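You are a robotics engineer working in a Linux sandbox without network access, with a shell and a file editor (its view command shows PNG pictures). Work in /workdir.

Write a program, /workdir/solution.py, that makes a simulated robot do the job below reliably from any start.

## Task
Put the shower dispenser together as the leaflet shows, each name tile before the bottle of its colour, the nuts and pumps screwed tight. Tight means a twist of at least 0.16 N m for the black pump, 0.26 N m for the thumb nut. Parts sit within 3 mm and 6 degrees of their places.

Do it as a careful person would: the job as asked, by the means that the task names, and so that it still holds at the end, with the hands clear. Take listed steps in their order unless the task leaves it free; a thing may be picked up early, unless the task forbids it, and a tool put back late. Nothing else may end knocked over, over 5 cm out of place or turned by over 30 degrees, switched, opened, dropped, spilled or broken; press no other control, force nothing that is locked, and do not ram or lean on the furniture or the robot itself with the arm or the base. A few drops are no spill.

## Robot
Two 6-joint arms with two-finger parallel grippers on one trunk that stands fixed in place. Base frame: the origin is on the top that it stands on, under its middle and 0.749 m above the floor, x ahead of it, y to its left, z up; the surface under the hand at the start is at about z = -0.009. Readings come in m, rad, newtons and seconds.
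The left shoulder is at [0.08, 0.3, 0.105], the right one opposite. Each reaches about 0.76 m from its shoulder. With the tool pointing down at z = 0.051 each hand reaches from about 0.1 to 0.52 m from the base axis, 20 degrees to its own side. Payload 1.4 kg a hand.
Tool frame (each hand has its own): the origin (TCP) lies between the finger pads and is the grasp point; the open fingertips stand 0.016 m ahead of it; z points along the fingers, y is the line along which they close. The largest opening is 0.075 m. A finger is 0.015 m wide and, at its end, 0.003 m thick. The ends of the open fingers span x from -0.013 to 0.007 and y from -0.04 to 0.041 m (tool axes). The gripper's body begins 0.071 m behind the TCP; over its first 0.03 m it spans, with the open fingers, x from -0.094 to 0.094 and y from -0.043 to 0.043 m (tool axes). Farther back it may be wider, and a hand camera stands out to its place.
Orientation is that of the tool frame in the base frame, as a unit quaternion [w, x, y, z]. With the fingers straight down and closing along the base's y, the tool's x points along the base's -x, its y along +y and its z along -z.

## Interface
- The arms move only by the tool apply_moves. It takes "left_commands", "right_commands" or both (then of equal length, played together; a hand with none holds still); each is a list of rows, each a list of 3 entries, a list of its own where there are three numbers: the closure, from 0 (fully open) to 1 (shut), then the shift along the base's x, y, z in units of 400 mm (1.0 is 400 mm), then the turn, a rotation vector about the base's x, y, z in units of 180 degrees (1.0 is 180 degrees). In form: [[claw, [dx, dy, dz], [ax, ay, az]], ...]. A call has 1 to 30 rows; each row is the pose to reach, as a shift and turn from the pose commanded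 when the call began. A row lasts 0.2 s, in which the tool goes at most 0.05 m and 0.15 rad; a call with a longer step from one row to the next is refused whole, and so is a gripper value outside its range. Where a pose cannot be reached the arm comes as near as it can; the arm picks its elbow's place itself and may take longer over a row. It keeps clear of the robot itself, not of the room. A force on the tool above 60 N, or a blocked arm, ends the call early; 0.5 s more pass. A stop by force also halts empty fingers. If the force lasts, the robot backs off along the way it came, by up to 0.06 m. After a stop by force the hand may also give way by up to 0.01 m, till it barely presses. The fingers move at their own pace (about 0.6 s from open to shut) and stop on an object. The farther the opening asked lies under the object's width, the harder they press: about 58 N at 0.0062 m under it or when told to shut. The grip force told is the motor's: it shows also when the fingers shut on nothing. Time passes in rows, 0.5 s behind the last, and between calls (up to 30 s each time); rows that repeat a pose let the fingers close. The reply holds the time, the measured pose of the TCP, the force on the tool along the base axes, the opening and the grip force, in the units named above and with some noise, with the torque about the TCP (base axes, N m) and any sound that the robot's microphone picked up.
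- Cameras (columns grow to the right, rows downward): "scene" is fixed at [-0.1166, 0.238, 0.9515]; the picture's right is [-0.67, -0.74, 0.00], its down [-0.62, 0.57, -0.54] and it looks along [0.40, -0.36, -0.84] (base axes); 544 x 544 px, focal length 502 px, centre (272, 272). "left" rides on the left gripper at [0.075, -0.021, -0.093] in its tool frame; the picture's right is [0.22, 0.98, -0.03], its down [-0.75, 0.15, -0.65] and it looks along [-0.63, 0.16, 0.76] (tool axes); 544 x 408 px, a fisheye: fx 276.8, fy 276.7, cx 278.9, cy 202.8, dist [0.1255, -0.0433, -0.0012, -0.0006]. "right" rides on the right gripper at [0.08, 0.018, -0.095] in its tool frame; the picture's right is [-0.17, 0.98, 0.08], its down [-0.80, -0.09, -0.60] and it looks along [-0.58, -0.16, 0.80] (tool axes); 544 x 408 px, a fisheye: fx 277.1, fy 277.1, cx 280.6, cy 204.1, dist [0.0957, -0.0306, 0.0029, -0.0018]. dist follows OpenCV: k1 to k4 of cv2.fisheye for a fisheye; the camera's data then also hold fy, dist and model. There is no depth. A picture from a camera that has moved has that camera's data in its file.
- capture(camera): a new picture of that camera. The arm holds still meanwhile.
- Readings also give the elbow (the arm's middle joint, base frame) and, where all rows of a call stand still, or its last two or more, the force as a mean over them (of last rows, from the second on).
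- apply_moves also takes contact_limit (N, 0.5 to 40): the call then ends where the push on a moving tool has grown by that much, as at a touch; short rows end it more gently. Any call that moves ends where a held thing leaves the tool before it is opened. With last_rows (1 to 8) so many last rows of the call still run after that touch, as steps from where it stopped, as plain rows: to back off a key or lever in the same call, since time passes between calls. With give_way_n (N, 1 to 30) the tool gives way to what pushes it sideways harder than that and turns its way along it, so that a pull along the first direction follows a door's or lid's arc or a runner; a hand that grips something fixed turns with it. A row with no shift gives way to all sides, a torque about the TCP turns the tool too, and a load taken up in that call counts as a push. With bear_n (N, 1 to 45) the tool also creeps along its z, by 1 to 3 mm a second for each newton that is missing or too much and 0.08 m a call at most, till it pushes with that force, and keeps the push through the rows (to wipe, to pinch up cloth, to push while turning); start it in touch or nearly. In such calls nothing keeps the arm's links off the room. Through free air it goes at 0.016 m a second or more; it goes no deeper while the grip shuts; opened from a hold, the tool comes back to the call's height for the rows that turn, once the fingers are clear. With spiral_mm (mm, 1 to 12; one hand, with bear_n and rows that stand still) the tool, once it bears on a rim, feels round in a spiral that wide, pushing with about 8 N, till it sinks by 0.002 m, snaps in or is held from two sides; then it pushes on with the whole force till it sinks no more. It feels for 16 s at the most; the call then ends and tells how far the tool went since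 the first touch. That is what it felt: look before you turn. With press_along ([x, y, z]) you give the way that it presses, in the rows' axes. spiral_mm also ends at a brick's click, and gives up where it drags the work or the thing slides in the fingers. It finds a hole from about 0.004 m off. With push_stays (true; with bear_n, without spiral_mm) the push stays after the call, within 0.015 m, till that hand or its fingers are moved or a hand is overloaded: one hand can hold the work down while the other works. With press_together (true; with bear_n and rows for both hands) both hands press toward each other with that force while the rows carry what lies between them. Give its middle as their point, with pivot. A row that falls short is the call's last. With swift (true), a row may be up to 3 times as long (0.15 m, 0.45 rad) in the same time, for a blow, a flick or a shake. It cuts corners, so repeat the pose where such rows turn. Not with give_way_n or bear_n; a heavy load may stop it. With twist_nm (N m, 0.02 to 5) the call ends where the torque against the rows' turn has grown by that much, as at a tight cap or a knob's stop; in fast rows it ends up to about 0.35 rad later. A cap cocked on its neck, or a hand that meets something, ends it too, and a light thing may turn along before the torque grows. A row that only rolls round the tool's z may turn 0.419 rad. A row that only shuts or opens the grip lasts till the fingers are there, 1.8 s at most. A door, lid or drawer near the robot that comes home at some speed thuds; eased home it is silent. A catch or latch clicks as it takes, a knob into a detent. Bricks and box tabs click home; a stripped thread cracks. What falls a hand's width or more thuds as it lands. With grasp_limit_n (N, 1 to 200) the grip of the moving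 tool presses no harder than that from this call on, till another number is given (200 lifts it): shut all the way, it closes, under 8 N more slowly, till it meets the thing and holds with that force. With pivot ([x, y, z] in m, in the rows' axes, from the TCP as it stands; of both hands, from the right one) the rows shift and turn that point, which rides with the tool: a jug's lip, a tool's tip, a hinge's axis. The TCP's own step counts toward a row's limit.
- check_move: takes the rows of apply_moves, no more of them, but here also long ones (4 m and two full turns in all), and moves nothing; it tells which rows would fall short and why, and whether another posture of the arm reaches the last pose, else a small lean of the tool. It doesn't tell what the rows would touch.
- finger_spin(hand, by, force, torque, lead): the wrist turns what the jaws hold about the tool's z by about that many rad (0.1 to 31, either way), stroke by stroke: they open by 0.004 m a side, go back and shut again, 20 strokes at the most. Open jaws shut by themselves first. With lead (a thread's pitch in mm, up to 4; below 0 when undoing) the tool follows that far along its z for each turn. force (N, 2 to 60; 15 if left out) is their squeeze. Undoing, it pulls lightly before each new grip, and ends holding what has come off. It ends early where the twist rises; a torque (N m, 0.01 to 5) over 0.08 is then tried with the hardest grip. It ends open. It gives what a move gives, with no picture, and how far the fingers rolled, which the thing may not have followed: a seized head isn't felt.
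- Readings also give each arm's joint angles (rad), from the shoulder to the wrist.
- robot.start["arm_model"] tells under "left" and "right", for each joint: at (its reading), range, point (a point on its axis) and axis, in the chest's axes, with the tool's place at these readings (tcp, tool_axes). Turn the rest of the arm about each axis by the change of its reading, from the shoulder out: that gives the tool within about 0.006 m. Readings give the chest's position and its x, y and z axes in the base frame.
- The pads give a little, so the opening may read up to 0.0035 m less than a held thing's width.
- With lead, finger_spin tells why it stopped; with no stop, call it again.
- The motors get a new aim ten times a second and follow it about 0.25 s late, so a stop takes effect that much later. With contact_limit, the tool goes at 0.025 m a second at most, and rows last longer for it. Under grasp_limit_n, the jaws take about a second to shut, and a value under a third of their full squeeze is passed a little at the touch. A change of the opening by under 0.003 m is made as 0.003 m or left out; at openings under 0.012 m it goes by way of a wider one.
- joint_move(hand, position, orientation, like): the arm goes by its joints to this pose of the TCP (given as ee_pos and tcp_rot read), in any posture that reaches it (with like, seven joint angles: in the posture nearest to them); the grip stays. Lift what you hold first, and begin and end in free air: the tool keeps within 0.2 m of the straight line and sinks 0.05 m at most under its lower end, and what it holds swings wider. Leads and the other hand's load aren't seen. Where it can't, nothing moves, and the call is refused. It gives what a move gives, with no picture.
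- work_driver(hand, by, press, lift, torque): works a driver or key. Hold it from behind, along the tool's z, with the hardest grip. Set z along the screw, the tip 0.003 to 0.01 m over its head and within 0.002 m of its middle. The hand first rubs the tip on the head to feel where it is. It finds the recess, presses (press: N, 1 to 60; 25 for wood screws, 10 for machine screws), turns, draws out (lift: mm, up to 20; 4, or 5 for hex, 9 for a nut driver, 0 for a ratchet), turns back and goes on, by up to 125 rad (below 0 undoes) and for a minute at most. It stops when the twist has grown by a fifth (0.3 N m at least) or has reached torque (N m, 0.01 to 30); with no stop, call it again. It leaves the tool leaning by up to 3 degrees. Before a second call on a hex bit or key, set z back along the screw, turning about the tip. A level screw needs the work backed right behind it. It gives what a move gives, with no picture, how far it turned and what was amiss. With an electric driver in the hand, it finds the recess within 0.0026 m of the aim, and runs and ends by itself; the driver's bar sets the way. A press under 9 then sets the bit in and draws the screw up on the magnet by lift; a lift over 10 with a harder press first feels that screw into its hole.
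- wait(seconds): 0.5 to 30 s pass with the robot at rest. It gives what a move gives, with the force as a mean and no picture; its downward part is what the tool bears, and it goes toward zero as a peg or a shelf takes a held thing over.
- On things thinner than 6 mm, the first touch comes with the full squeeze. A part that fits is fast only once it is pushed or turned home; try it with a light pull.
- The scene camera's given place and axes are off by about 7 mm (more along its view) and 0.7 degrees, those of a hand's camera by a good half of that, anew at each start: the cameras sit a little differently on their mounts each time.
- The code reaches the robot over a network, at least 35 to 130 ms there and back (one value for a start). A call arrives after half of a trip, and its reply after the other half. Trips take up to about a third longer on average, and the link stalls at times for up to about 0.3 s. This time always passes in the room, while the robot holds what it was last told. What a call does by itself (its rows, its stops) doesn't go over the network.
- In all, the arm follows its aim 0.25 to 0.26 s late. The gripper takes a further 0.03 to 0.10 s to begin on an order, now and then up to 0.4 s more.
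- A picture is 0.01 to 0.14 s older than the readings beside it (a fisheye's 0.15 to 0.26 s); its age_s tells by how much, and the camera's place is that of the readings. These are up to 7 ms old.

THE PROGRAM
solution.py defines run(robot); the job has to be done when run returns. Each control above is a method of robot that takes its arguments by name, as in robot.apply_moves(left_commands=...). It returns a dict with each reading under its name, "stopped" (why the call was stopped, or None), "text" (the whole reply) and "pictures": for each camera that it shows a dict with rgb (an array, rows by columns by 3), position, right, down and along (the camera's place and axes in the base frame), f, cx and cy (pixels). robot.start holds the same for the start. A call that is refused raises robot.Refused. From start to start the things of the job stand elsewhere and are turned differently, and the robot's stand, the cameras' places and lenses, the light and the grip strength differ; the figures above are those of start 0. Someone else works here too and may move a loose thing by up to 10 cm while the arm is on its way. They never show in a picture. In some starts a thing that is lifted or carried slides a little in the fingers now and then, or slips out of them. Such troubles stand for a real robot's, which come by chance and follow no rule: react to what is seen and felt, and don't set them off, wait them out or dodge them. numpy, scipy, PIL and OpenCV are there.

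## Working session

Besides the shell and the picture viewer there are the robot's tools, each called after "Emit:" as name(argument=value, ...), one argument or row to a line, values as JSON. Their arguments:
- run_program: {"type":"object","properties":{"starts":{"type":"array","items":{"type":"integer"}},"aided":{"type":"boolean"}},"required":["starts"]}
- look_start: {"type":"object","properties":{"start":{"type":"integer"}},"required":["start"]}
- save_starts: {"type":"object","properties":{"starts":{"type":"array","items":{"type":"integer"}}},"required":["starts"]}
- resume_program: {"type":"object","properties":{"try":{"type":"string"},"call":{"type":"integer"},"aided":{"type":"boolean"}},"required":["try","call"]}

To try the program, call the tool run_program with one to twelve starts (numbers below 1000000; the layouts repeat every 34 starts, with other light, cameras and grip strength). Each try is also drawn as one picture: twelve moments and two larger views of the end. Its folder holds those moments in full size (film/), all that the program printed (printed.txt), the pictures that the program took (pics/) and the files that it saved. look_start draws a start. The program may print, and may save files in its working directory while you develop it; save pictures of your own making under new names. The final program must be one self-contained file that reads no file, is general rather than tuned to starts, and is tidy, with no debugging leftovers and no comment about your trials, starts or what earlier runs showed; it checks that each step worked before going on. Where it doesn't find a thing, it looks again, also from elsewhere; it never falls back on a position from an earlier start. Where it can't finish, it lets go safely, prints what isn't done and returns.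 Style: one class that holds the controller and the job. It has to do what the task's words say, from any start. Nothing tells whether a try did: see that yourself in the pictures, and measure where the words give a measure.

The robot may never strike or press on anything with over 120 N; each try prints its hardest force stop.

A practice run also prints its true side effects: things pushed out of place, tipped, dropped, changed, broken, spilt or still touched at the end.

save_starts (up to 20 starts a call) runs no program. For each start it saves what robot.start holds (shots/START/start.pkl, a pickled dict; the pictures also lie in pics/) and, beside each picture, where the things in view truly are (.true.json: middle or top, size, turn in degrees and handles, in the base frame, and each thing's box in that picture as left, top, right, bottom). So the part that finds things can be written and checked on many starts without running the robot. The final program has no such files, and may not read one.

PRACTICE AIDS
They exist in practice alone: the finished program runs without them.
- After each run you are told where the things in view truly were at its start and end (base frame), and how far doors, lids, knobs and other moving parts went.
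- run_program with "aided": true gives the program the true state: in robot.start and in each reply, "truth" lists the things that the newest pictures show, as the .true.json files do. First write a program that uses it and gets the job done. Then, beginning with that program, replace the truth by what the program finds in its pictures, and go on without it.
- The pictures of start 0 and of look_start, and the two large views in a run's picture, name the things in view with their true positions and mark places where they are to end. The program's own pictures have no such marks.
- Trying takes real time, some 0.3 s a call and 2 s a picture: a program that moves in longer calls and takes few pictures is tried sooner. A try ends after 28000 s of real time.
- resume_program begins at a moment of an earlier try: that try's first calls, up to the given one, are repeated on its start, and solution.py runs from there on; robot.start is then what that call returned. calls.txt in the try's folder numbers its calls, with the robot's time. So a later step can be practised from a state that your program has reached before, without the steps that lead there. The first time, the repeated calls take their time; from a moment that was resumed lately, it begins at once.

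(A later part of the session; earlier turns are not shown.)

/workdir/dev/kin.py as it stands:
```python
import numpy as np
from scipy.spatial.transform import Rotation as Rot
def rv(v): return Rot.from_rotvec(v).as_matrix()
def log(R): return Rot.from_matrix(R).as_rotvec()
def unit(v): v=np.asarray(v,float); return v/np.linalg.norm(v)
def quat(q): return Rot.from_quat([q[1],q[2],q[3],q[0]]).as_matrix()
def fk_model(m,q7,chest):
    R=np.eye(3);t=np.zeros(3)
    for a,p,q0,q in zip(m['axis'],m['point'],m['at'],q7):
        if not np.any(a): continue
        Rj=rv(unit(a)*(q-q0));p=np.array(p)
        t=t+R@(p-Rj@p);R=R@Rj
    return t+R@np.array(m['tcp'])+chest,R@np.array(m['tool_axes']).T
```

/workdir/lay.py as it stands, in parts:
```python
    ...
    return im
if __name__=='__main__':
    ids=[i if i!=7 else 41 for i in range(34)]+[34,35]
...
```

```bash
cd /workdir && cat >> dev/kin.py <<'E'
SIDE={'left':1,'right':-1}
L1,L2,L3,BEND=0.264,0.2522,0.074,0.2402
WT=np.array([0.044,0,0.1663])
def Rx(a): c,s=np.cos(a),np.sin(a); return np.array([[1,0,0],[0,c,-s],[0,s,c]])
def Ry(a): c,s=np.cos(a),np.sin(a); return np.array([[c,0,s],[0,1,0],[-s,0,c]])
def Rz(a): c,s=np.cos(a),np.sin(a); return np.array([[c,-s,0],[s,c,0],[0,0,1]])
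def q_from(h,q7):
    g=-SIDE[h]; return np.array([g*q7[0],q7[1],q7[3],q7[4],g*(q7[5]-np.pi/2),g*q7[6]])
def limits(h):
    lo=np.array([-2.583,-1.536,0.035,-1.536,-1.536,-2.059]);hi=np.array([3.019,2.059,3.054,1.536,1.536,2.059])
    if h=='left': lo[0],hi[0]=-hi[0],-lo[0]
    return lo,hi
def fk(h,q):
    e=np.array([np.cos(q[0]),np.sin(q[0]),0]);z=np.array([0,0,1.])
    d=lambda a:e*np.sin(a)+z*np.cos(a)
    a3=q[1]+q[2]+q[3]
    W=np.array([.06,.3*SIDE[h],.105])+.02*e+L1*d(q[1])+L2*d(q[1]+q[2]-BEND)+L3*d(a3)
    R=Rz(q[0])@Ry(a3)@Rx(q[4])@Rz(q[5])
    return W+R@WT,R
def ik(h,p,R):
    W=p-R@WT-np.array([.06,.3*SIDE[h],.105])
    az=np.arctan2(W[1],W[0]);M=Rz(az).T@R
    b=-np.arcsin(M[1,2]);a3=np.arctan2(M[0,2],M[2,2])%(2*np.pi);g=np.arctan2(M[1,0],M[1,1])
    r=np.hypot(W[0],W[1])-.02-L3*np.sin(a3);z=W[2]-L3*np.cos(a3)
    c=(r*r+z*z-L1*L1-L2*L2)/(2*L1*L2)
    if abs(c)>1: return None
    k=np.arccos(c);a1=np.arctan2(r,z)-np.arctan2(L2*np.sin(k),L1+L2*c)
    return np.array([az,a1,k+BEND,a3-a1-k-BEND,b,g])
def ok(h,q,m=0.02):
    lo,hi=limits(h); return q is not None and np.all(q>lo+m) and np.all(q<hi-m)
E
cat > dev/ex.py <<'E'
from kin import *
import pickle,time
class Ex:
    def __init__(s,robot):
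        s.robot=robot;s.r=robot.start
        s.cmd={h:(np.array(s.r[h+'_ee_pos']),quat(s.r[h+'_tcp_rot'])) for h in SIDE}
        s.claw={h:0. for h in SIDE};s.log=[]
    def pose(s,h): return np.array(s.r[h+'_ee_pos']),quat(s.r[h+'_tcp_rot'])
    def send(s,paths,**kw):
        n=max(len(v) for v in paths.values())
        paths={h:v+[v[-1]]*(n-len(v)) for h,v in paths.items()}
        for i in range(0,n,30):
            a={}
            for h,v in paths.items():
                p0,R0=s.cmd[h]
                a[h+'_commands']=[[s.claw[h],((p-p0)/.4).tolist(),(log(R@R0.T)/np.pi).tolist()] for p,R in v[i:i+30]]
                s.cmd[h]=v[i:i+30][-1]
            s.r=s.robot.apply_moves(**a,**kw)
            if s.r['stopped']: print('STOP',s.r['stopped']);break
    def jpath(s,h,q):
        q0=ik(h,*s.cmd[h]);n=1
        while True:
            P=[fk(h,q0+(q-q0)*i/n) for i in range(n+1)]
            if all(np.linalg.norm(a[0]-b[0])<.045 and np.linalg.norm(log(a[1]@b[1].T))<.14 for a,b in zip(P,P[1:])): return P[1:]
            n+=1
    def lpath(s,h,p,R,st=.03):
        p0,R0=s.cmd[h];w=log(R@R0.T);n=int(max(np.linalg.norm(p-p0)/st,np.linalg.norm(w)/.13))+1
        return [(p0+(p-p0)*i/n,rv(w*i/n)@R0) for i in range(1,n+1)]
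    def jm(s,**qs): s.send({h:s.jpath(h,np.array(q,float))+[fk(h,q)]*2 for h,q in qs.items()})
    def lm(s,h,p,R,st=.03,**kw): s.send({h:s.lpath(h,np.array(p),R,st)},**kw)
    def grip(s,h,c,**kw): s.claw[h]=c; s.send({h:[s.cmd[h]]},**kw)
    def cap(s,c,tag=''):
        r=s.robot.capture(camera=c)
        s.log.append(dict(cam=c,tag=tag,pic=r['pictures'][c],truth=r.get('truth'),r={k:v for k,v in s.r.items() if k not in('pictures','truth')},cmd=dict(s.cmd)))
        return s.log[-1]
    def save(s): pickle.dump(s.log,open('log.pkl','wb'))
E
cat > solution.py <<'E'
import sys;sys.path.insert(0,'/workdir/dev')
from ex import *
def run(robot):
    e=Ex(robot);np.set_printoptions(precision=3,suppress=True,linewidth=150)
    up=[0,0,1.3,1.4,0,0]
    e.jm(left=up,right=up)
    rng=np.random.default_rng(0)
    def rep(h):
        print(h,ik(h,*e.cmd[h]),np.degrees(ik(h,*e.pose(h))-ik(h,*e.cmd[h])),1000*(e.pose(h)[0]-e.cmd[h][0]),e.r[h+'_contact_force'])
    e.jm(left=[1.2,-.3,1.5,1.4,0,0])
    for az in np.radians([60,30,0,-30,-60,-90]):
        e.jm(right=[az,0,1.25,1.45,-1.0,1.9]);e.cap('right','scanA');rep('right')
    for az in np.radians([-90,-60,-30,0,30,60]):
        e.jm(right=[az,0,1.25,1.45,1.0,1.9]);e.cap('right','scanB');rep('right')
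    e.cap('scene')
    e.save()
E
python3 - <<'E'
import sys;sys.path.insert(0,'/workdir/dev')
from kin import *
import pickle
np.set_printoptions(precision=4,suppress=True,linewidth=150)
s=pickle.load(open(f'/workdir/shots/0/start.pkl','rb'))
for h in SIDE:
    q7=[.5,.3,0,1.2,.7,1.0,.8]
    a=fk_model(s['arm_model'][h],q7,np.array([0,0,.105]));b=fk(h,q_from(h,q7));print(a[0]-b[0],log(a[1]@b[1].T),ik(h,*b)-q_from(h,q7))
for b in(1,-1):
    p,R=fk('right',[0,0,1.25,1.45,b,1.9]);print(p,p+R@[.08,.018,-.095],R@[-.62,-.14,.77])
E
```

```text
[-0.     -0.0001  0.0001] [0.0001 0.0001 0.    ] [0. 0. 0. 0. 0. 0.]
[ 0.0001 -0.0001  0.0001] [-0.     -0.0002 -0.0001] [ 0.  0.  0.  0. -0.  0.]
[ 0.3914 -0.4174  0.3294] [ 0.4334 -0.2997  0.341 ] [-0.3179 -0.9405 -0.1065]
[ 0.3615 -0.1376  0.3928] [ 0.3532 -0.1797  0.5107] [ 0.0715  0.3554 -0.9303]
```

```bash
cd /workdir && cat > solution.py <<'E'
import sys;sys.path.insert(0,'/workdir/dev')
from ex import *
def down(yaw,tilt=0.): return Rz(yaw)@Ry(np.pi-tilt)
def run(robot):
    e=Ex(robot);np.set_printoptions(precision=3,suppress=True,linewidth=150)
    up=[0,0,1.3,1.4,0,0]
    e.jm(left=up,right=up)
    def rep(h):
        print(len(e.log)-1,h,ik(h,*e.cmd[h]),np.degrees(ik(h,*e.pose(h))-ik(h,*e.cmd[h])),1000*(e.pose(h)[0]-e.cmd[h][0]),e.r[h+'_contact_force'])
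    def at(h,p,R,tag):
        q=ik(h,np.array(p),R)
        if not ok(h,q): print('no',tag,q);return
        e.jm(**{h:q});e.cap(h,tag);rep(h)
    e.jm(left=[1.2,-.3,1.5,1.4,0,0])
    for az in np.radians([60,30,0,-30,-60,-90]):
        e.jm(right=[az,0,1.25,1.45,-1.0,-1.9]);e.cap('right','scanA');rep('right')
    for az in np.radians([-90,-60,-30,0,30,60]):
        e.jm(right=[az,0,1.25,1.45,1.0,1.9]);e.cap('right','scanB');rep('right')
    e.jm(right=[-1.5,0,1.3,1.4,0,0])
    e.cap('scene')
    at('right',[.12,-.62,.10],down(-1.57),'pump')
    at('right',[.11,-.59,.06],down(-1.57),'pump')
    at('right',[.15,-.57,.06],down(-.5),'pump')
    at('right',[.06,-.57,.06],down(-2.8),'pump')
    at('right',[.085,-.50,.04],down(-1.57),'nut')
    at('right',[.085,-.50,.12],down(-1.57),'nut')
    e.jm(right=[-1.5,0,1.3,1.4,0,0]);e.jm(right=up)
    at('right',[.36,-.236,.19],down(.2,.25),'stand')
    at('right',[.26,-.17,.19],down(.2,.2),'bar')
    at('right',[.34,-.16,.19],Rz(.4)@Ry(np.pi-.3)@Rz(-1.3),'stand')
    at('right',[.34,-.32,.19],Rz(.1)@Ry(np.pi-.3)@Rz(1.6),'stand')
    e.jm(right=[0.1,0,1.3,1.4,0,0]);e.cap('right','leaflet')
    e.jm(right=[0.1,0.3,1.1,1.45,0,0]);e.cap('right','leaflet')
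    e.jm(left=up)
    at('left',[.39,.2,.19],down(-.3,.35),'bottle')
    at('left',[.27,.12,.16],down(0,.15),'tile')
    at('left',[.27,.15,.07],down(0),'tile')
    e.jm(left=up,right=up)
    e.jm(right=[1.0,-.3,1.6,1.0,0,0],left=[-.7,-.4,2.0,1.0,0,0])
    for g in (0,1.57,-1.57):
        e.jm(right=[1.0,-.3,1.6,1.0,0,g]);e.cap('left','gripper');e.cap('scene','gripper')
    for c in (0,.3,.6,1):
        e.grip('right',c);e.cap('right','fingers');print(c,e.r['right_gripper_width'])
    e.save()
E
```

```text
(no output)
```

Emit:
run_program(
  starts=[0],
  aided=true,
)

```text
start 0: the program ran to its end; ended at 106 s after 81 calls; force stops 0; side effects: none; picture: runs/004_start0/film.png
truly, at the start (base frame, m): orange bottle middle [0.406, 0.202, 0.062], turned 49.0 degrees; orange name tile middle [0.264, 0.168, 0.015], turned -93.0 degrees; cream bottle middle [0.109, -0.017, 0.062], turned -9.0 degrees; cream name tile middle [0.26, 0.088, 0.015], turned -93.0 degrees; teal bottle middle [0.442, -0.17, 0.062], turned -24.0 degrees; teal name tile middle [0.257, 0.007, 0.015], turned 87.0 degrees; locking bar middle [0.185, -0.17, 0.007], turned 92.0 degrees; black pump middle [0.107, -0.559, 0.012], turned -120.0 degrees; black pump middle [0.198, -0.595, 0.004], turned -37.0 degrees; black pump middle [0.455, -0.367, 0.01], turned 59.0 degrees; thumb nut middle [0.085, -0.492, -0.001], turned 129.0 degrees; thumb nut middle [0.176, -0.577, -0.001], turned -165.0 degrees; dispenser stand middle [0.326, -0.236, 0.061], turned -88.0 degrees; tile holder middle [0.26, 0.088, -0.001], turned -93.0 degrees; pump holder middle [0.382, -0.567, 0.104], turned -57.0 degrees; bar rest middle [0.185, -0.17, -0.003], turned -95.0 degrees
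truly, at the end (base frame, m): orange bottle middle [0.406, 0.202, 0.062], turned 49.0 degrees; orange name tile middle [0.264, 0.168, 0.015], turned -93.0 degrees; cream bottle middle [0.109, -0.017, 0.062], turned -9.0 degrees; cream name tile middle [0.26, 0.088, 0.015], turned -93.0 degrees; teal bottle middle [0.442, -0.17, 0.062], turned -24.0 degrees; teal name tile middle [0.257, 0.007, 0.015], turned 87.0 degrees; locking bar middle [0.185, -0.17, 0.007], turned 92.0 degrees; black pump middle [0.107, -0.559, 0.012], turned -120.0 degrees; black pump middle [0.198, -0.595, 0.004], turned -37.0 degrees; black pump middle [0.455, -0.367, 0.01], turned 59.0 degrees; thumb nut middle [0.085, -0.492, -0.001], turned 129.0 degrees; thumb nut middle [0.176, -0.577, -0.001], turned -165.0 degrees; tile holder middle [0.26, 0.088, -0.001], turned -93.0 degrees; bar rest middle [0.185, -0.17, -0.003], turned -95.0 degrees; dispenser stand middle [0.326, -0.236, 0.061], turned -88.0 degrees; leaflet middle [0.626, -0.12, 0.119], turned -84.0 degrees
 1.9  ] [ 0.417 -0.158  1.19  -1.413 -1.024 -1.126] [ 4.84  -3.895 -5.648] [-0.9, 2.4, -5.0]
7 right [-1.047 -0.     1.25   1.45   1.     1.9  ] [-0.16  -0.638  0.742 -0.635 -0.868 -0.137] [ 0.503  1.125 -1.148] [-5.3, 1.9, -5.2]
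8 right [-0.524 -0.     1.25   1.45   1.     1.9  ] [-0.297 -0.749  1.196 -0.212 -0.94   0.148] [-2.286  1.709 -3.748] [-3.6, -0.1, -3.8]
9 right [ 0.   -0.    1.25  1.45  1.    1.9 ] [-0.289 -0.484  0.481  0.705 -0.978  1.096] [-3.505  0.34  -2.448] [-1.6, -1.0, -1.6]
10 right [ 0.524 -0.     1.25   1.45   1.     1.9  ] [-0.346 -0.436 -0.013  1.713 -0.891  0.943] [-5.425 -3.297 -1.648] [-0.8, -0.5, -0.4]
11 right [ 1.047 -0.     1.25   1.45   1.     1.9  ] [-0.446  0.298 -1.02   1.717 -0.927  0.95 ] [-0.909 -2.886 -0.248] [0.4, 1.6, 3.6]
13 right [-1.407  0.376  1.476  1.29   0.     0.163] [-0.635 -1.058 -0.09   1.132  0.985 -0.995] [-7.8  3.2  6.7] [0.8, -0.1, 1.7]
14 right [-1.422  0.278  1.767  1.096  0.     0.148] [-0.178  1.22  -0.479  1.141  1.119 -0.276] [-4.8  2.6 -3.3] [0.2, -5.6, 0.1]
15 right [-1.155  0.206  1.858  1.078 -0.    -0.655] [-0.433  1.529 -0.851  1.269  0.795  0.951] [-4.6  0.9 -2.7] [1.3, -4.0, 1.4]
16 right [-1.715  0.094  1.988  1.059  0.     1.085] [ 0.702  1.214 -0.777  1.342  0.825 -0.917] [ 1.   3.4 -2.2] [1.0, -2.9, 0.4]
17 right [-1.469 -0.041  2.211  0.972  0.     0.101] [-0.609  1.261 -0.986  1.438  0.798  0.908] [-3.9  1.3  0.4] [-1.1, -2.6, 0.6]
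18 right [-1.469 -0.102  1.942  1.302  0.     0.101] [-0.259  0.668  0.749 -1.169  0.788  0.923] [-2.3 -2.1 -5.8] [-0.2, 0.7, -2.2]
19 right [0.21  0.101 1.445 1.346 0.003 0.01 ] [-0.255 -0.852 -0.698  1.36  -0.69   0.652] [-5.1  0.1  7. ] [0.3, -0.8, 1.4]
20 right [ 0.561 -0.11   1.652  1.412  0.07   0.355] [-0.321  0.722 -0.688 -1.105 -1.027 -0.914] [6.  4.9 0.4] [3.7, 0.8, 2.0]
21 right [ 0.623 -0.023  1.617  1.254  0.065 -1.086] [-0.452 -0.987  1.258  1.313 -0.735  1.128] [-9.6 -6.7 -3.4] [-2.4, -3.9, -3.0]
22 right [-0.286 -0.162  1.757  1.268 -0.111  1.23 ] [ 0.478  0.97  -0.678  0.81   1.116 -0.995] [-0.9 -0.9 -2.8] [2.9, 0.0, 3.1]
25 left [-0.294  0.152  1.399  1.241  0.002  0.006] [-0.084 -0.828 -0.617  1.145  0.619  0.507] [-4.6 -0.6  6.9] [-0.8, 0.5, 1.1]
26 left [-0.667  0.048  1.621  1.355 -0.093 -0.661] [ 0.147  1.472 -0.948 -1.064  0.688  0.818] [ 6.6 -6.2 -2.6] [3.5, -2.7, 2.1]
27 left [-0.533  0.111  1.928  1.102 -0.    -0.533] [-0.344 -0.996 -0.669  0.981 -1.083 -0.796] [0.6 0.9 6.8] [0.3, -0.2, 1.8]
0 0.0751
0.3 0.0529
0.6 0.03
1 0.0
```

```bash
cd /workdir && cat > dev/mont.py <<'E'
import cv2,numpy as np,pickle,sys
def mont(ims,cols,out,labels=None,scale=1):
    L=[]
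    H=max(i.shape[0] for i in ims);W=max(i.shape[1] for i in ims)
    for k,im in enumerate(ims):
        a=np.zeros((H,W,3),np.uint8);a[:im.shape[0],:im.shape[1]]=im
        if scale!=1:a=cv2.resize(a,None,fx=scale,fy=scale,interpolation=cv2.INTER_CUBIC if scale>1 else cv2.INTER_AREA)
        if labels is not None: cv2.putText(a,str(labels[k]),(4,16),0,.55,(0,255,255),1)
        L.append(a)
    while len(L)%cols:L.append(np.zeros_like(L[0]))
    cv2.imwrite(out,np.vstack([np.hstack(L[j:j+cols]) for j in range(0,len(L),cols)]),[1,90] if out.endswith('jpg') else [])
if __name__=='__main__':
    log=pickle.load(open(sys.argv[1]+'/log.pkl','rb'));ids=eval(sys.argv[2])
    mont([log[i]['pic']['rgb'][...,::-1] for i in ids],int(sys.argv[3]),'/workdir/v/a.jpg',[f"{i} {log[i]['tag']}" for i in ids],float(sys.argv[4]) if len(sys.argv)>4 else 1)
E
python3 dev/mont.py runs/004_start0 "[0,1,2,4,5,7,9,10,11]" 3
```

```text
(no output)
```

View /workdir/v/a.jpg

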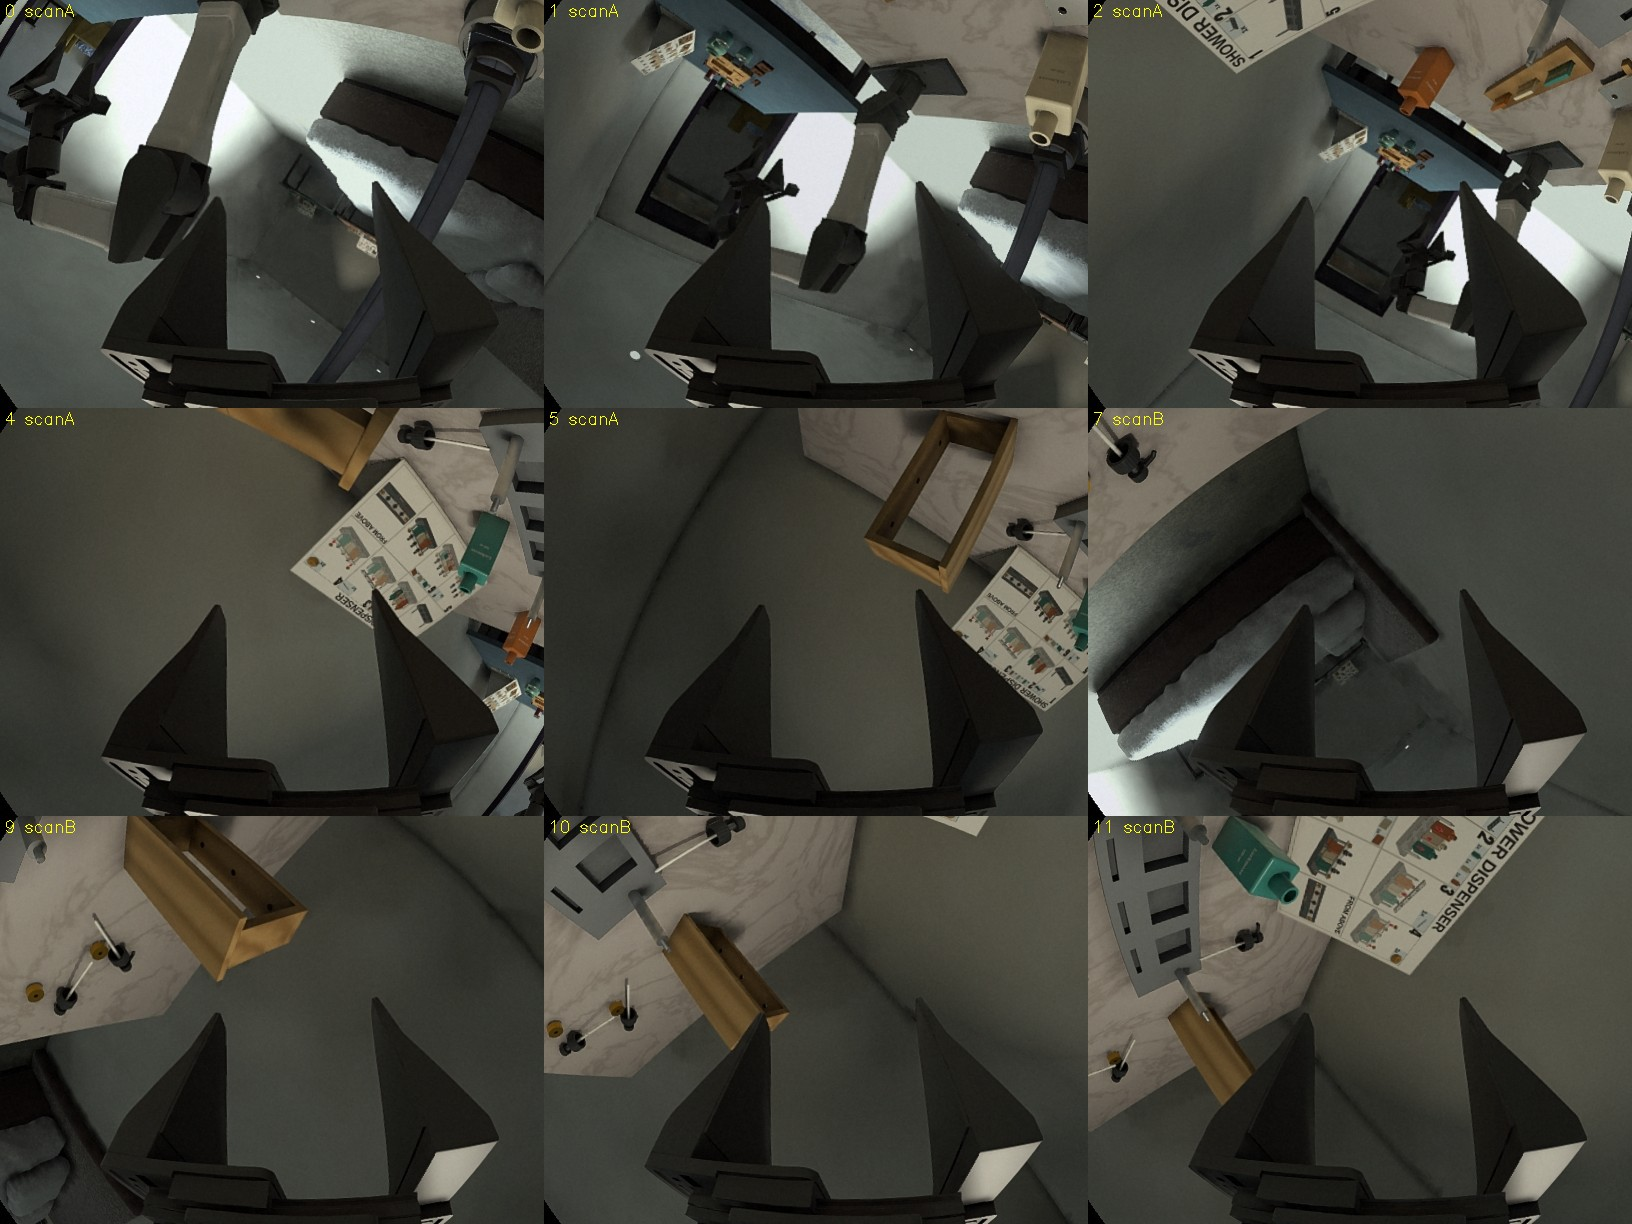

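```bash
cd /workdir && python3 dev/mont.py runs/004_start0 "[14,15,16,19,20,21,22,25,27]" 3; cp v/a.jpg v/b.jpg;python3 dev/mont.py runs/004_start0 "[23,28,30,32,35,37]" 3
```

```text
(no output)
```

View /workdir/v/b.jpg

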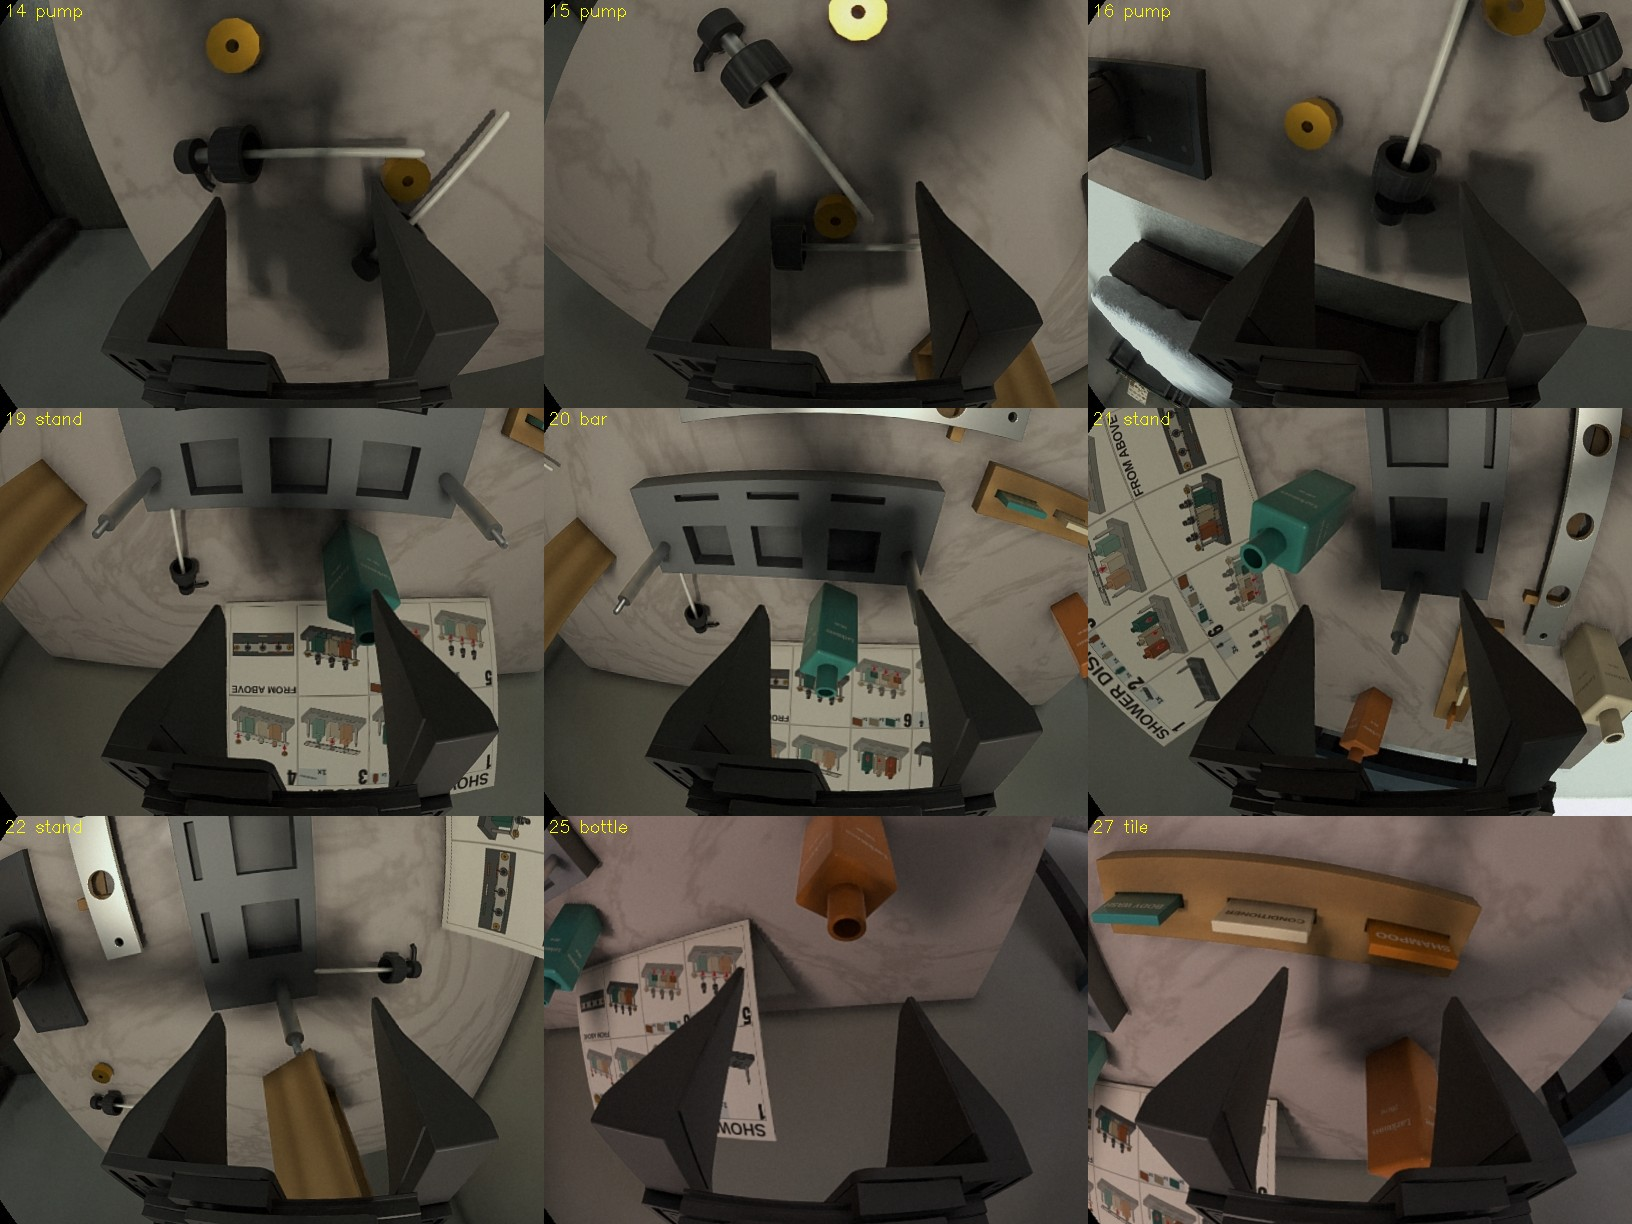

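View /workdir/v/a.jpg

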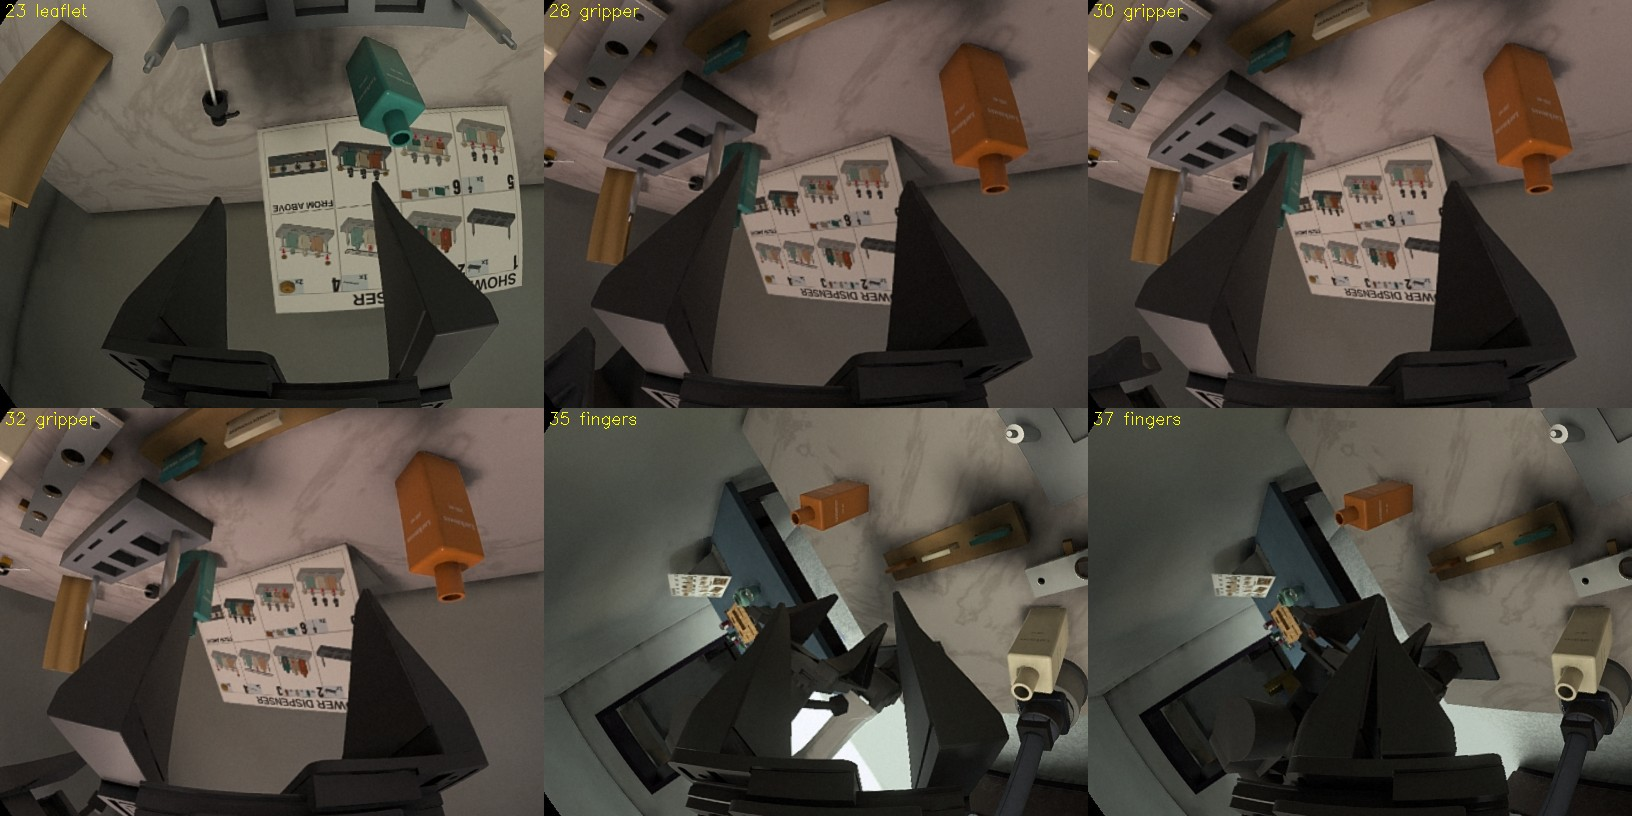

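```bash
cd /workdir
cat > solution.py <<'E'
import sys;sys.path.insert(0,'/workdir/dev')
from ex import *
def run(robot):
    e=Ex(robot);np.set_printoptions(precision=3,suppress=True,linewidth=150)
    up=[0,0,1.3,1.4,0,0]
    e.jm(left=up,right=up)
    rng=np.random.default_rng(1)
    for h,o in(('right','left'),('left','right')):
        e.jm(**{o:[1.3*SIDE[o],-.3,1.4,1.2,0,0]})
        Q=[]
        while len(Q)<40:
            q=np.array([rng.uniform(-.5,.8)*-SIDE[h],rng.uniform(-.6,.7),rng.uniform(.6,2),rng.uniform(.7,1.5),rng.uniform(-1.3,1.3),rng.uniform(-2,2)])
            p,R=fk(h,q);c=p+R@[.08,0,-.095];a=R@[-.4,0,.92]
            if p[2]<.25 or c[2]<.27 or a[2]>-.7 or p[0]>.5 or p[0]<.15 or (p[1]<-.42 and p[2]<.29): continue
            Q.append(q)
        cur=ik(h,*e.cmd[h])
        while Q:
            k=int(np.argmin([np.abs(q-cur).sum() for q in Q]));cur=Q.pop(k)
            e.jm(**{h:cur});e.r=robot.wait(seconds=.5);e.cap(h,'cal')
        e.jm(**{h:up})
    ql=np.array([-.9,-.6,1.7,.95,0,0]);e.jm(left=ql,right=up)
    for q in ([.6,.3,.9,1.4,0,0],[.6,.3,.9,1.4,0,1.57],[.6,.3,.9,1.4,0,-1.57],[.6,.3,.9,1.4,0,.8]):
        e.jm(right=q);e.cap('left','gripper');e.cap('scene','gripper')
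    e.save()
E
```

```text
(no output)
```

Emit:
run_program(
  starts=[16,33,3],
  aided=true,
)

```text
start 16: the program ran to its end; ended at 289 s after 258 calls; force stops 0; side effects: none; picture: runs/005_start16/film.png
truly, at the start (base frame, m): orange bottle middle [0.359, 0.56, 0.054], turned 99.0 degrees; orange name tile middle [0.147, 0.588, 0.014], turned -81.0 degrees; cream bottle middle [0.302, 0.501, 0.054], turned -19.0 degrees; cream name tile middle [0.158, 0.519, 0.014], turned -81.0 degrees; teal bottle middle [0.375, 0.399, 0.054], turned -2.0 degrees; teal name tile middle [0.169, 0.449, 0.014], turned 99.0 degrees; locking bar middle [0.166, 0.257, 0.008], turned 89.0 degrees; black pump middle [0.243, -0.074, 0.011], turned 165.0 degrees; black pump middle [0.367, -0.209, 0.012], turned 50.0 degrees; black pump middle [0.347, 0.04, 0.011], turned 55.0 degrees; thumb nut middle [0.049, 0.071, -0.001], turned 56.0 degrees; thumb nut middle [0.15, -0.173, -0.001], turned 77.0 degrees; dispenser stand middle [0.313, 0.189, 0.053], turned -73.0 degrees; pump holder middle [0.346, -0.09, 0.039], turned -84.0 degrees; leaflet middle [0.613, 0.187, 0.127], turned -86.0 degrees; bar rest middle [0.166, 0.257, -0.001], turned -91.0 degrees
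truly, at the end (base frame, m): orange bottle middle [0.359, 0.56, 0.054], turned 99.0 degrees; orange name tile middle [0.147, 0.588, 0.014], turned -81.0 degrees; cream bottle middle [0.302, 0.501, 0.054], turned -19.0 degrees; cream name tile middle [0.158, 0.519, 0.014], turned -81.0 degrees; teal bottle middle [0.375, 0.399, 0.054], turned -2.0 degrees; teal name tile middle [0.169, 0.449, 0.014], turned 99.0 degrees; locking bar middle [0.166, 0.257, 0.008], turned 89.0 degrees; black pump middle [0.243, -0.074, 0.011], turned 165.0 degrees; black pump middle [0.367, -0.209, 0.012], turned 50.0 degrees; black pump middle [0.347, 0.04, 0.011], turned 55.0 degrees; thumb nut middle [0.049, 0.071, -0.001], turned 56.0 degrees; thumb nut middle [0.15, -0.173, -0.001], turned 77.0 degrees; pump holder middle [0.346, -0.09, 0.039], turned -84.0 degrees; dispenser stand middle [0.313, 0.189, 0.053], turned -73.0 degrees; bar rest middle [0.166, 0.257, -0.001], turned -91.0 degrees; leaflet middle [0.613, 0.187, 0.127], turned -86.0 degrees

start 33: the program ran to its end; ended at 306 s after 258 calls; force stops 0; side effects: none; picture: runs/005_start33/film.png
truly, at the start (base frame, m): orange bottle middle [0.462, 0.389, 0.061], turned -168.0 degrees; orange name tile middle [0.293, 0.299, 0.016], turned 68.0 degrees; cream bottle middle [0.441, 0.226, 0.061], turned 138.0 degrees; cream name tile middle [0.352, 0.441, 0.016], turned 68.0 degrees; teal bottle middle [0.173, 0.326, 0.061], turned -163.0 degrees; teal name tile middle [0.322, 0.37, 0.016], turned 68.0 degrees; locking bar middle [0.174, 0.07, 0.01], turned 86.0 degrees; black pump middle [0.149, -0.111, 0.009], turned -47.0 degrees; black pump middle [0.456, -0.225, 0.005], turned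 -123.0 degrees; black pump middle [0.2, -0.326, 0.005], turned 11.0 degrees; thumb nut middle [0.205, -0.174, 0.001], turned 151.0 degrees; pump holder middle [0.324, -0.311, 0.044], turned -75.0 degrees; tile holder middle [0.322, 0.37, 0.001], turned -112.0 degrees; dispenser stand middle [0.327, 0.033, 0.06], turned -93.0 degrees; bar rest middle [0.176, 0.073, 0.0], turned -91.0 degrees; leaflet middle [0.631, 0.027, 0.133], turned -93.0 degrees
truly, at the end (base frame, m): orange bottle middle [0.462, 0.389, 0.061], turned -168.0 degrees; orange name tile middle [0.293, 0.299, 0.016], turned 68.0 degrees; cream bottle middle [0.441, 0.226, 0.061], turned 138.0 degrees; cream name tile middle [0.352, 0.441, 0.016], turned 68.0 degrees; teal bottle middle [0.173, 0.326, 0.061], turned -163.0 degrees; teal name tile middle [0.322, 0.37, 0.016], turned 68.0 degrees; locking bar middle [0.174, 0.07, 0.01], turned 86.0 degrees; black pump middle [0.149, -0.111, 0.009], turned -47.0 degrees; black pump middle [0.456, -0.225, 0.005], turned -123.0 degrees; black pump middle [0.2, -0.326, 0.005], turned 11.0 degrees; thumb nut middle [0.205, -0.174, 0.001], turned 151.0 degrees; dispenser stand middle [0.327, 0.033, 0.06], turned -93.0 degrees; leaflet middle [0.631, 0.027, 0.133], turned -93.0 degrees; bar rest middle [0.176, 0.073, 0.0], turned -91.0 degrees; pump holder middle [0.324, -0.311, 0.044], turned -75.0 degrees; tile holder middle [0.322, 0.37, 0.001], turned -112.0 degrees

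start 3: the program ran to its end; ended at 302 s after 258 calls; force stops 0; side effects: none; picture: runs/005_start3/film.png
truly, at the start (base frame, m): orange bottle middle [0.253, 0.372, 0.063], turned 36.0 degrees; orange name tile middle [0.221, 0.277, 0.018], turned 84.0 degrees; cream bottle middle [0.438, 0.291, 0.063], turned -68.0 degrees; cream name tile middle [0.205, 0.12, 0.018], turned 84.0 degrees; teal bottle middle [0.45, -0.113, 0.063], turned 122.0 degrees; teal name tile middle [0.213, 0.198, 0.018], turned 84.0 degrees; locking bar middle [0.205, -0.089, 0.011], turned -87.0 degrees; black pump middle [0.319, -0.301, 0.023], turned -15.0 degrees; black pump middle [0.49, -0.322, 0.007], turned -18.0 degrees; black pump middle [0.174, -0.482, 0.022], turned 94.0 degrees; thumb nut middle [0.162, -0.357, 0.002], turned 13.0 degrees; thumb nut middle [0.142, -0.111, 0.002], turned -10.0 degrees; pump holder middle [0.363, -0.396, 0.046], turned -87.0 degrees; tile holder middle [0.213, 0.198, 0.002], turned -96.0 degrees; dispenser stand middle [0.322, -0.088, 0.062], turned -86.0 degrees; leaflet middle [0.626, -0.129, 0.123], turned -90.0 degrees
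truly, at the end (base frame, m): orange bottle middle [0.253, 0.372, 0.063], turned 36.0 degrees; orange name tile middle [0.221, 0.277, 0.018], turned 84.0 degrees; cream bottle middle [0.438, 0.291, 0.063], turned -68.0 degrees; teal bottle middle [0.45, -0.113, 0.063], turned 122.0 degrees; teal name tile middle [0.213, 0.198, 0.018], turned 84.0 degrees; locking bar middle [0.205, -0.089, 0.011], turned -87.0 degrees; black pump middle [0.319, -0.301, 0.023], turned -15.0 degrees; black pump middle [0.49, -0.322, 0.007], turned -18.0 degrees; black pump middle [0.174, -0.482, 0.022], turned 94.0 degrees; thumb nut middle [0.162, -0.357, 0.002], turned 13.0 degrees; thumb nut middle [0.142, -0.111, 0.002], turned -10.0 degrees; dispenser stand middle [0.322, -0.088, 0.062], turned -86.0 degrees; bar rest middle [0.208, -0.091, 0.001], turned -89.0 degrees; leaflet middle [0.626, -0.129, 0.123], turned -90.0 degrees; tile holder middle [0.213, 0.198, 0.002], turned -96.0 degrees; pump holder middle [0.363, -0.396, 0.046], turned -87.0 degrees
```

```bash
cd /workdir; df -h . | tail -1; ls -l --time-style=full-iso runs/005*/log.pkl runs/005*/solution.py; python3 dev/mont.py runs/005_start16 "[80,82,84,81,83,85]" 3
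```

```text
/dev/vda        252G  1.8G   80G   3% /
-rw-r--r-- 1 agent agent 59897068 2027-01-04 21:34:13.414253393 +0000 runs/005_start16/log.pkl
-rw-r--r-- 1 agent agent     1185 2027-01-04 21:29:19.047013589 +0000 runs/005_start16/solution.py
-rw-r--r-- 1 agent agent 59893511 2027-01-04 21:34:21.970224492 +0000 runs/005_start3/log.pkl
-rw-r--r-- 1 agent agent     1185 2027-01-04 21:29:19.873592760 +0000 runs/005_start3/solution.py
-rw-r--r-- 1 agent agent 59892216 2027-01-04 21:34:22.946224527 +0000 runs/005_start33/log.pkl
-rw-r--r-- 1 agent agent     1185 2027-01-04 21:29:20.301520964 +0000 runs/005_start33/solution.py
```

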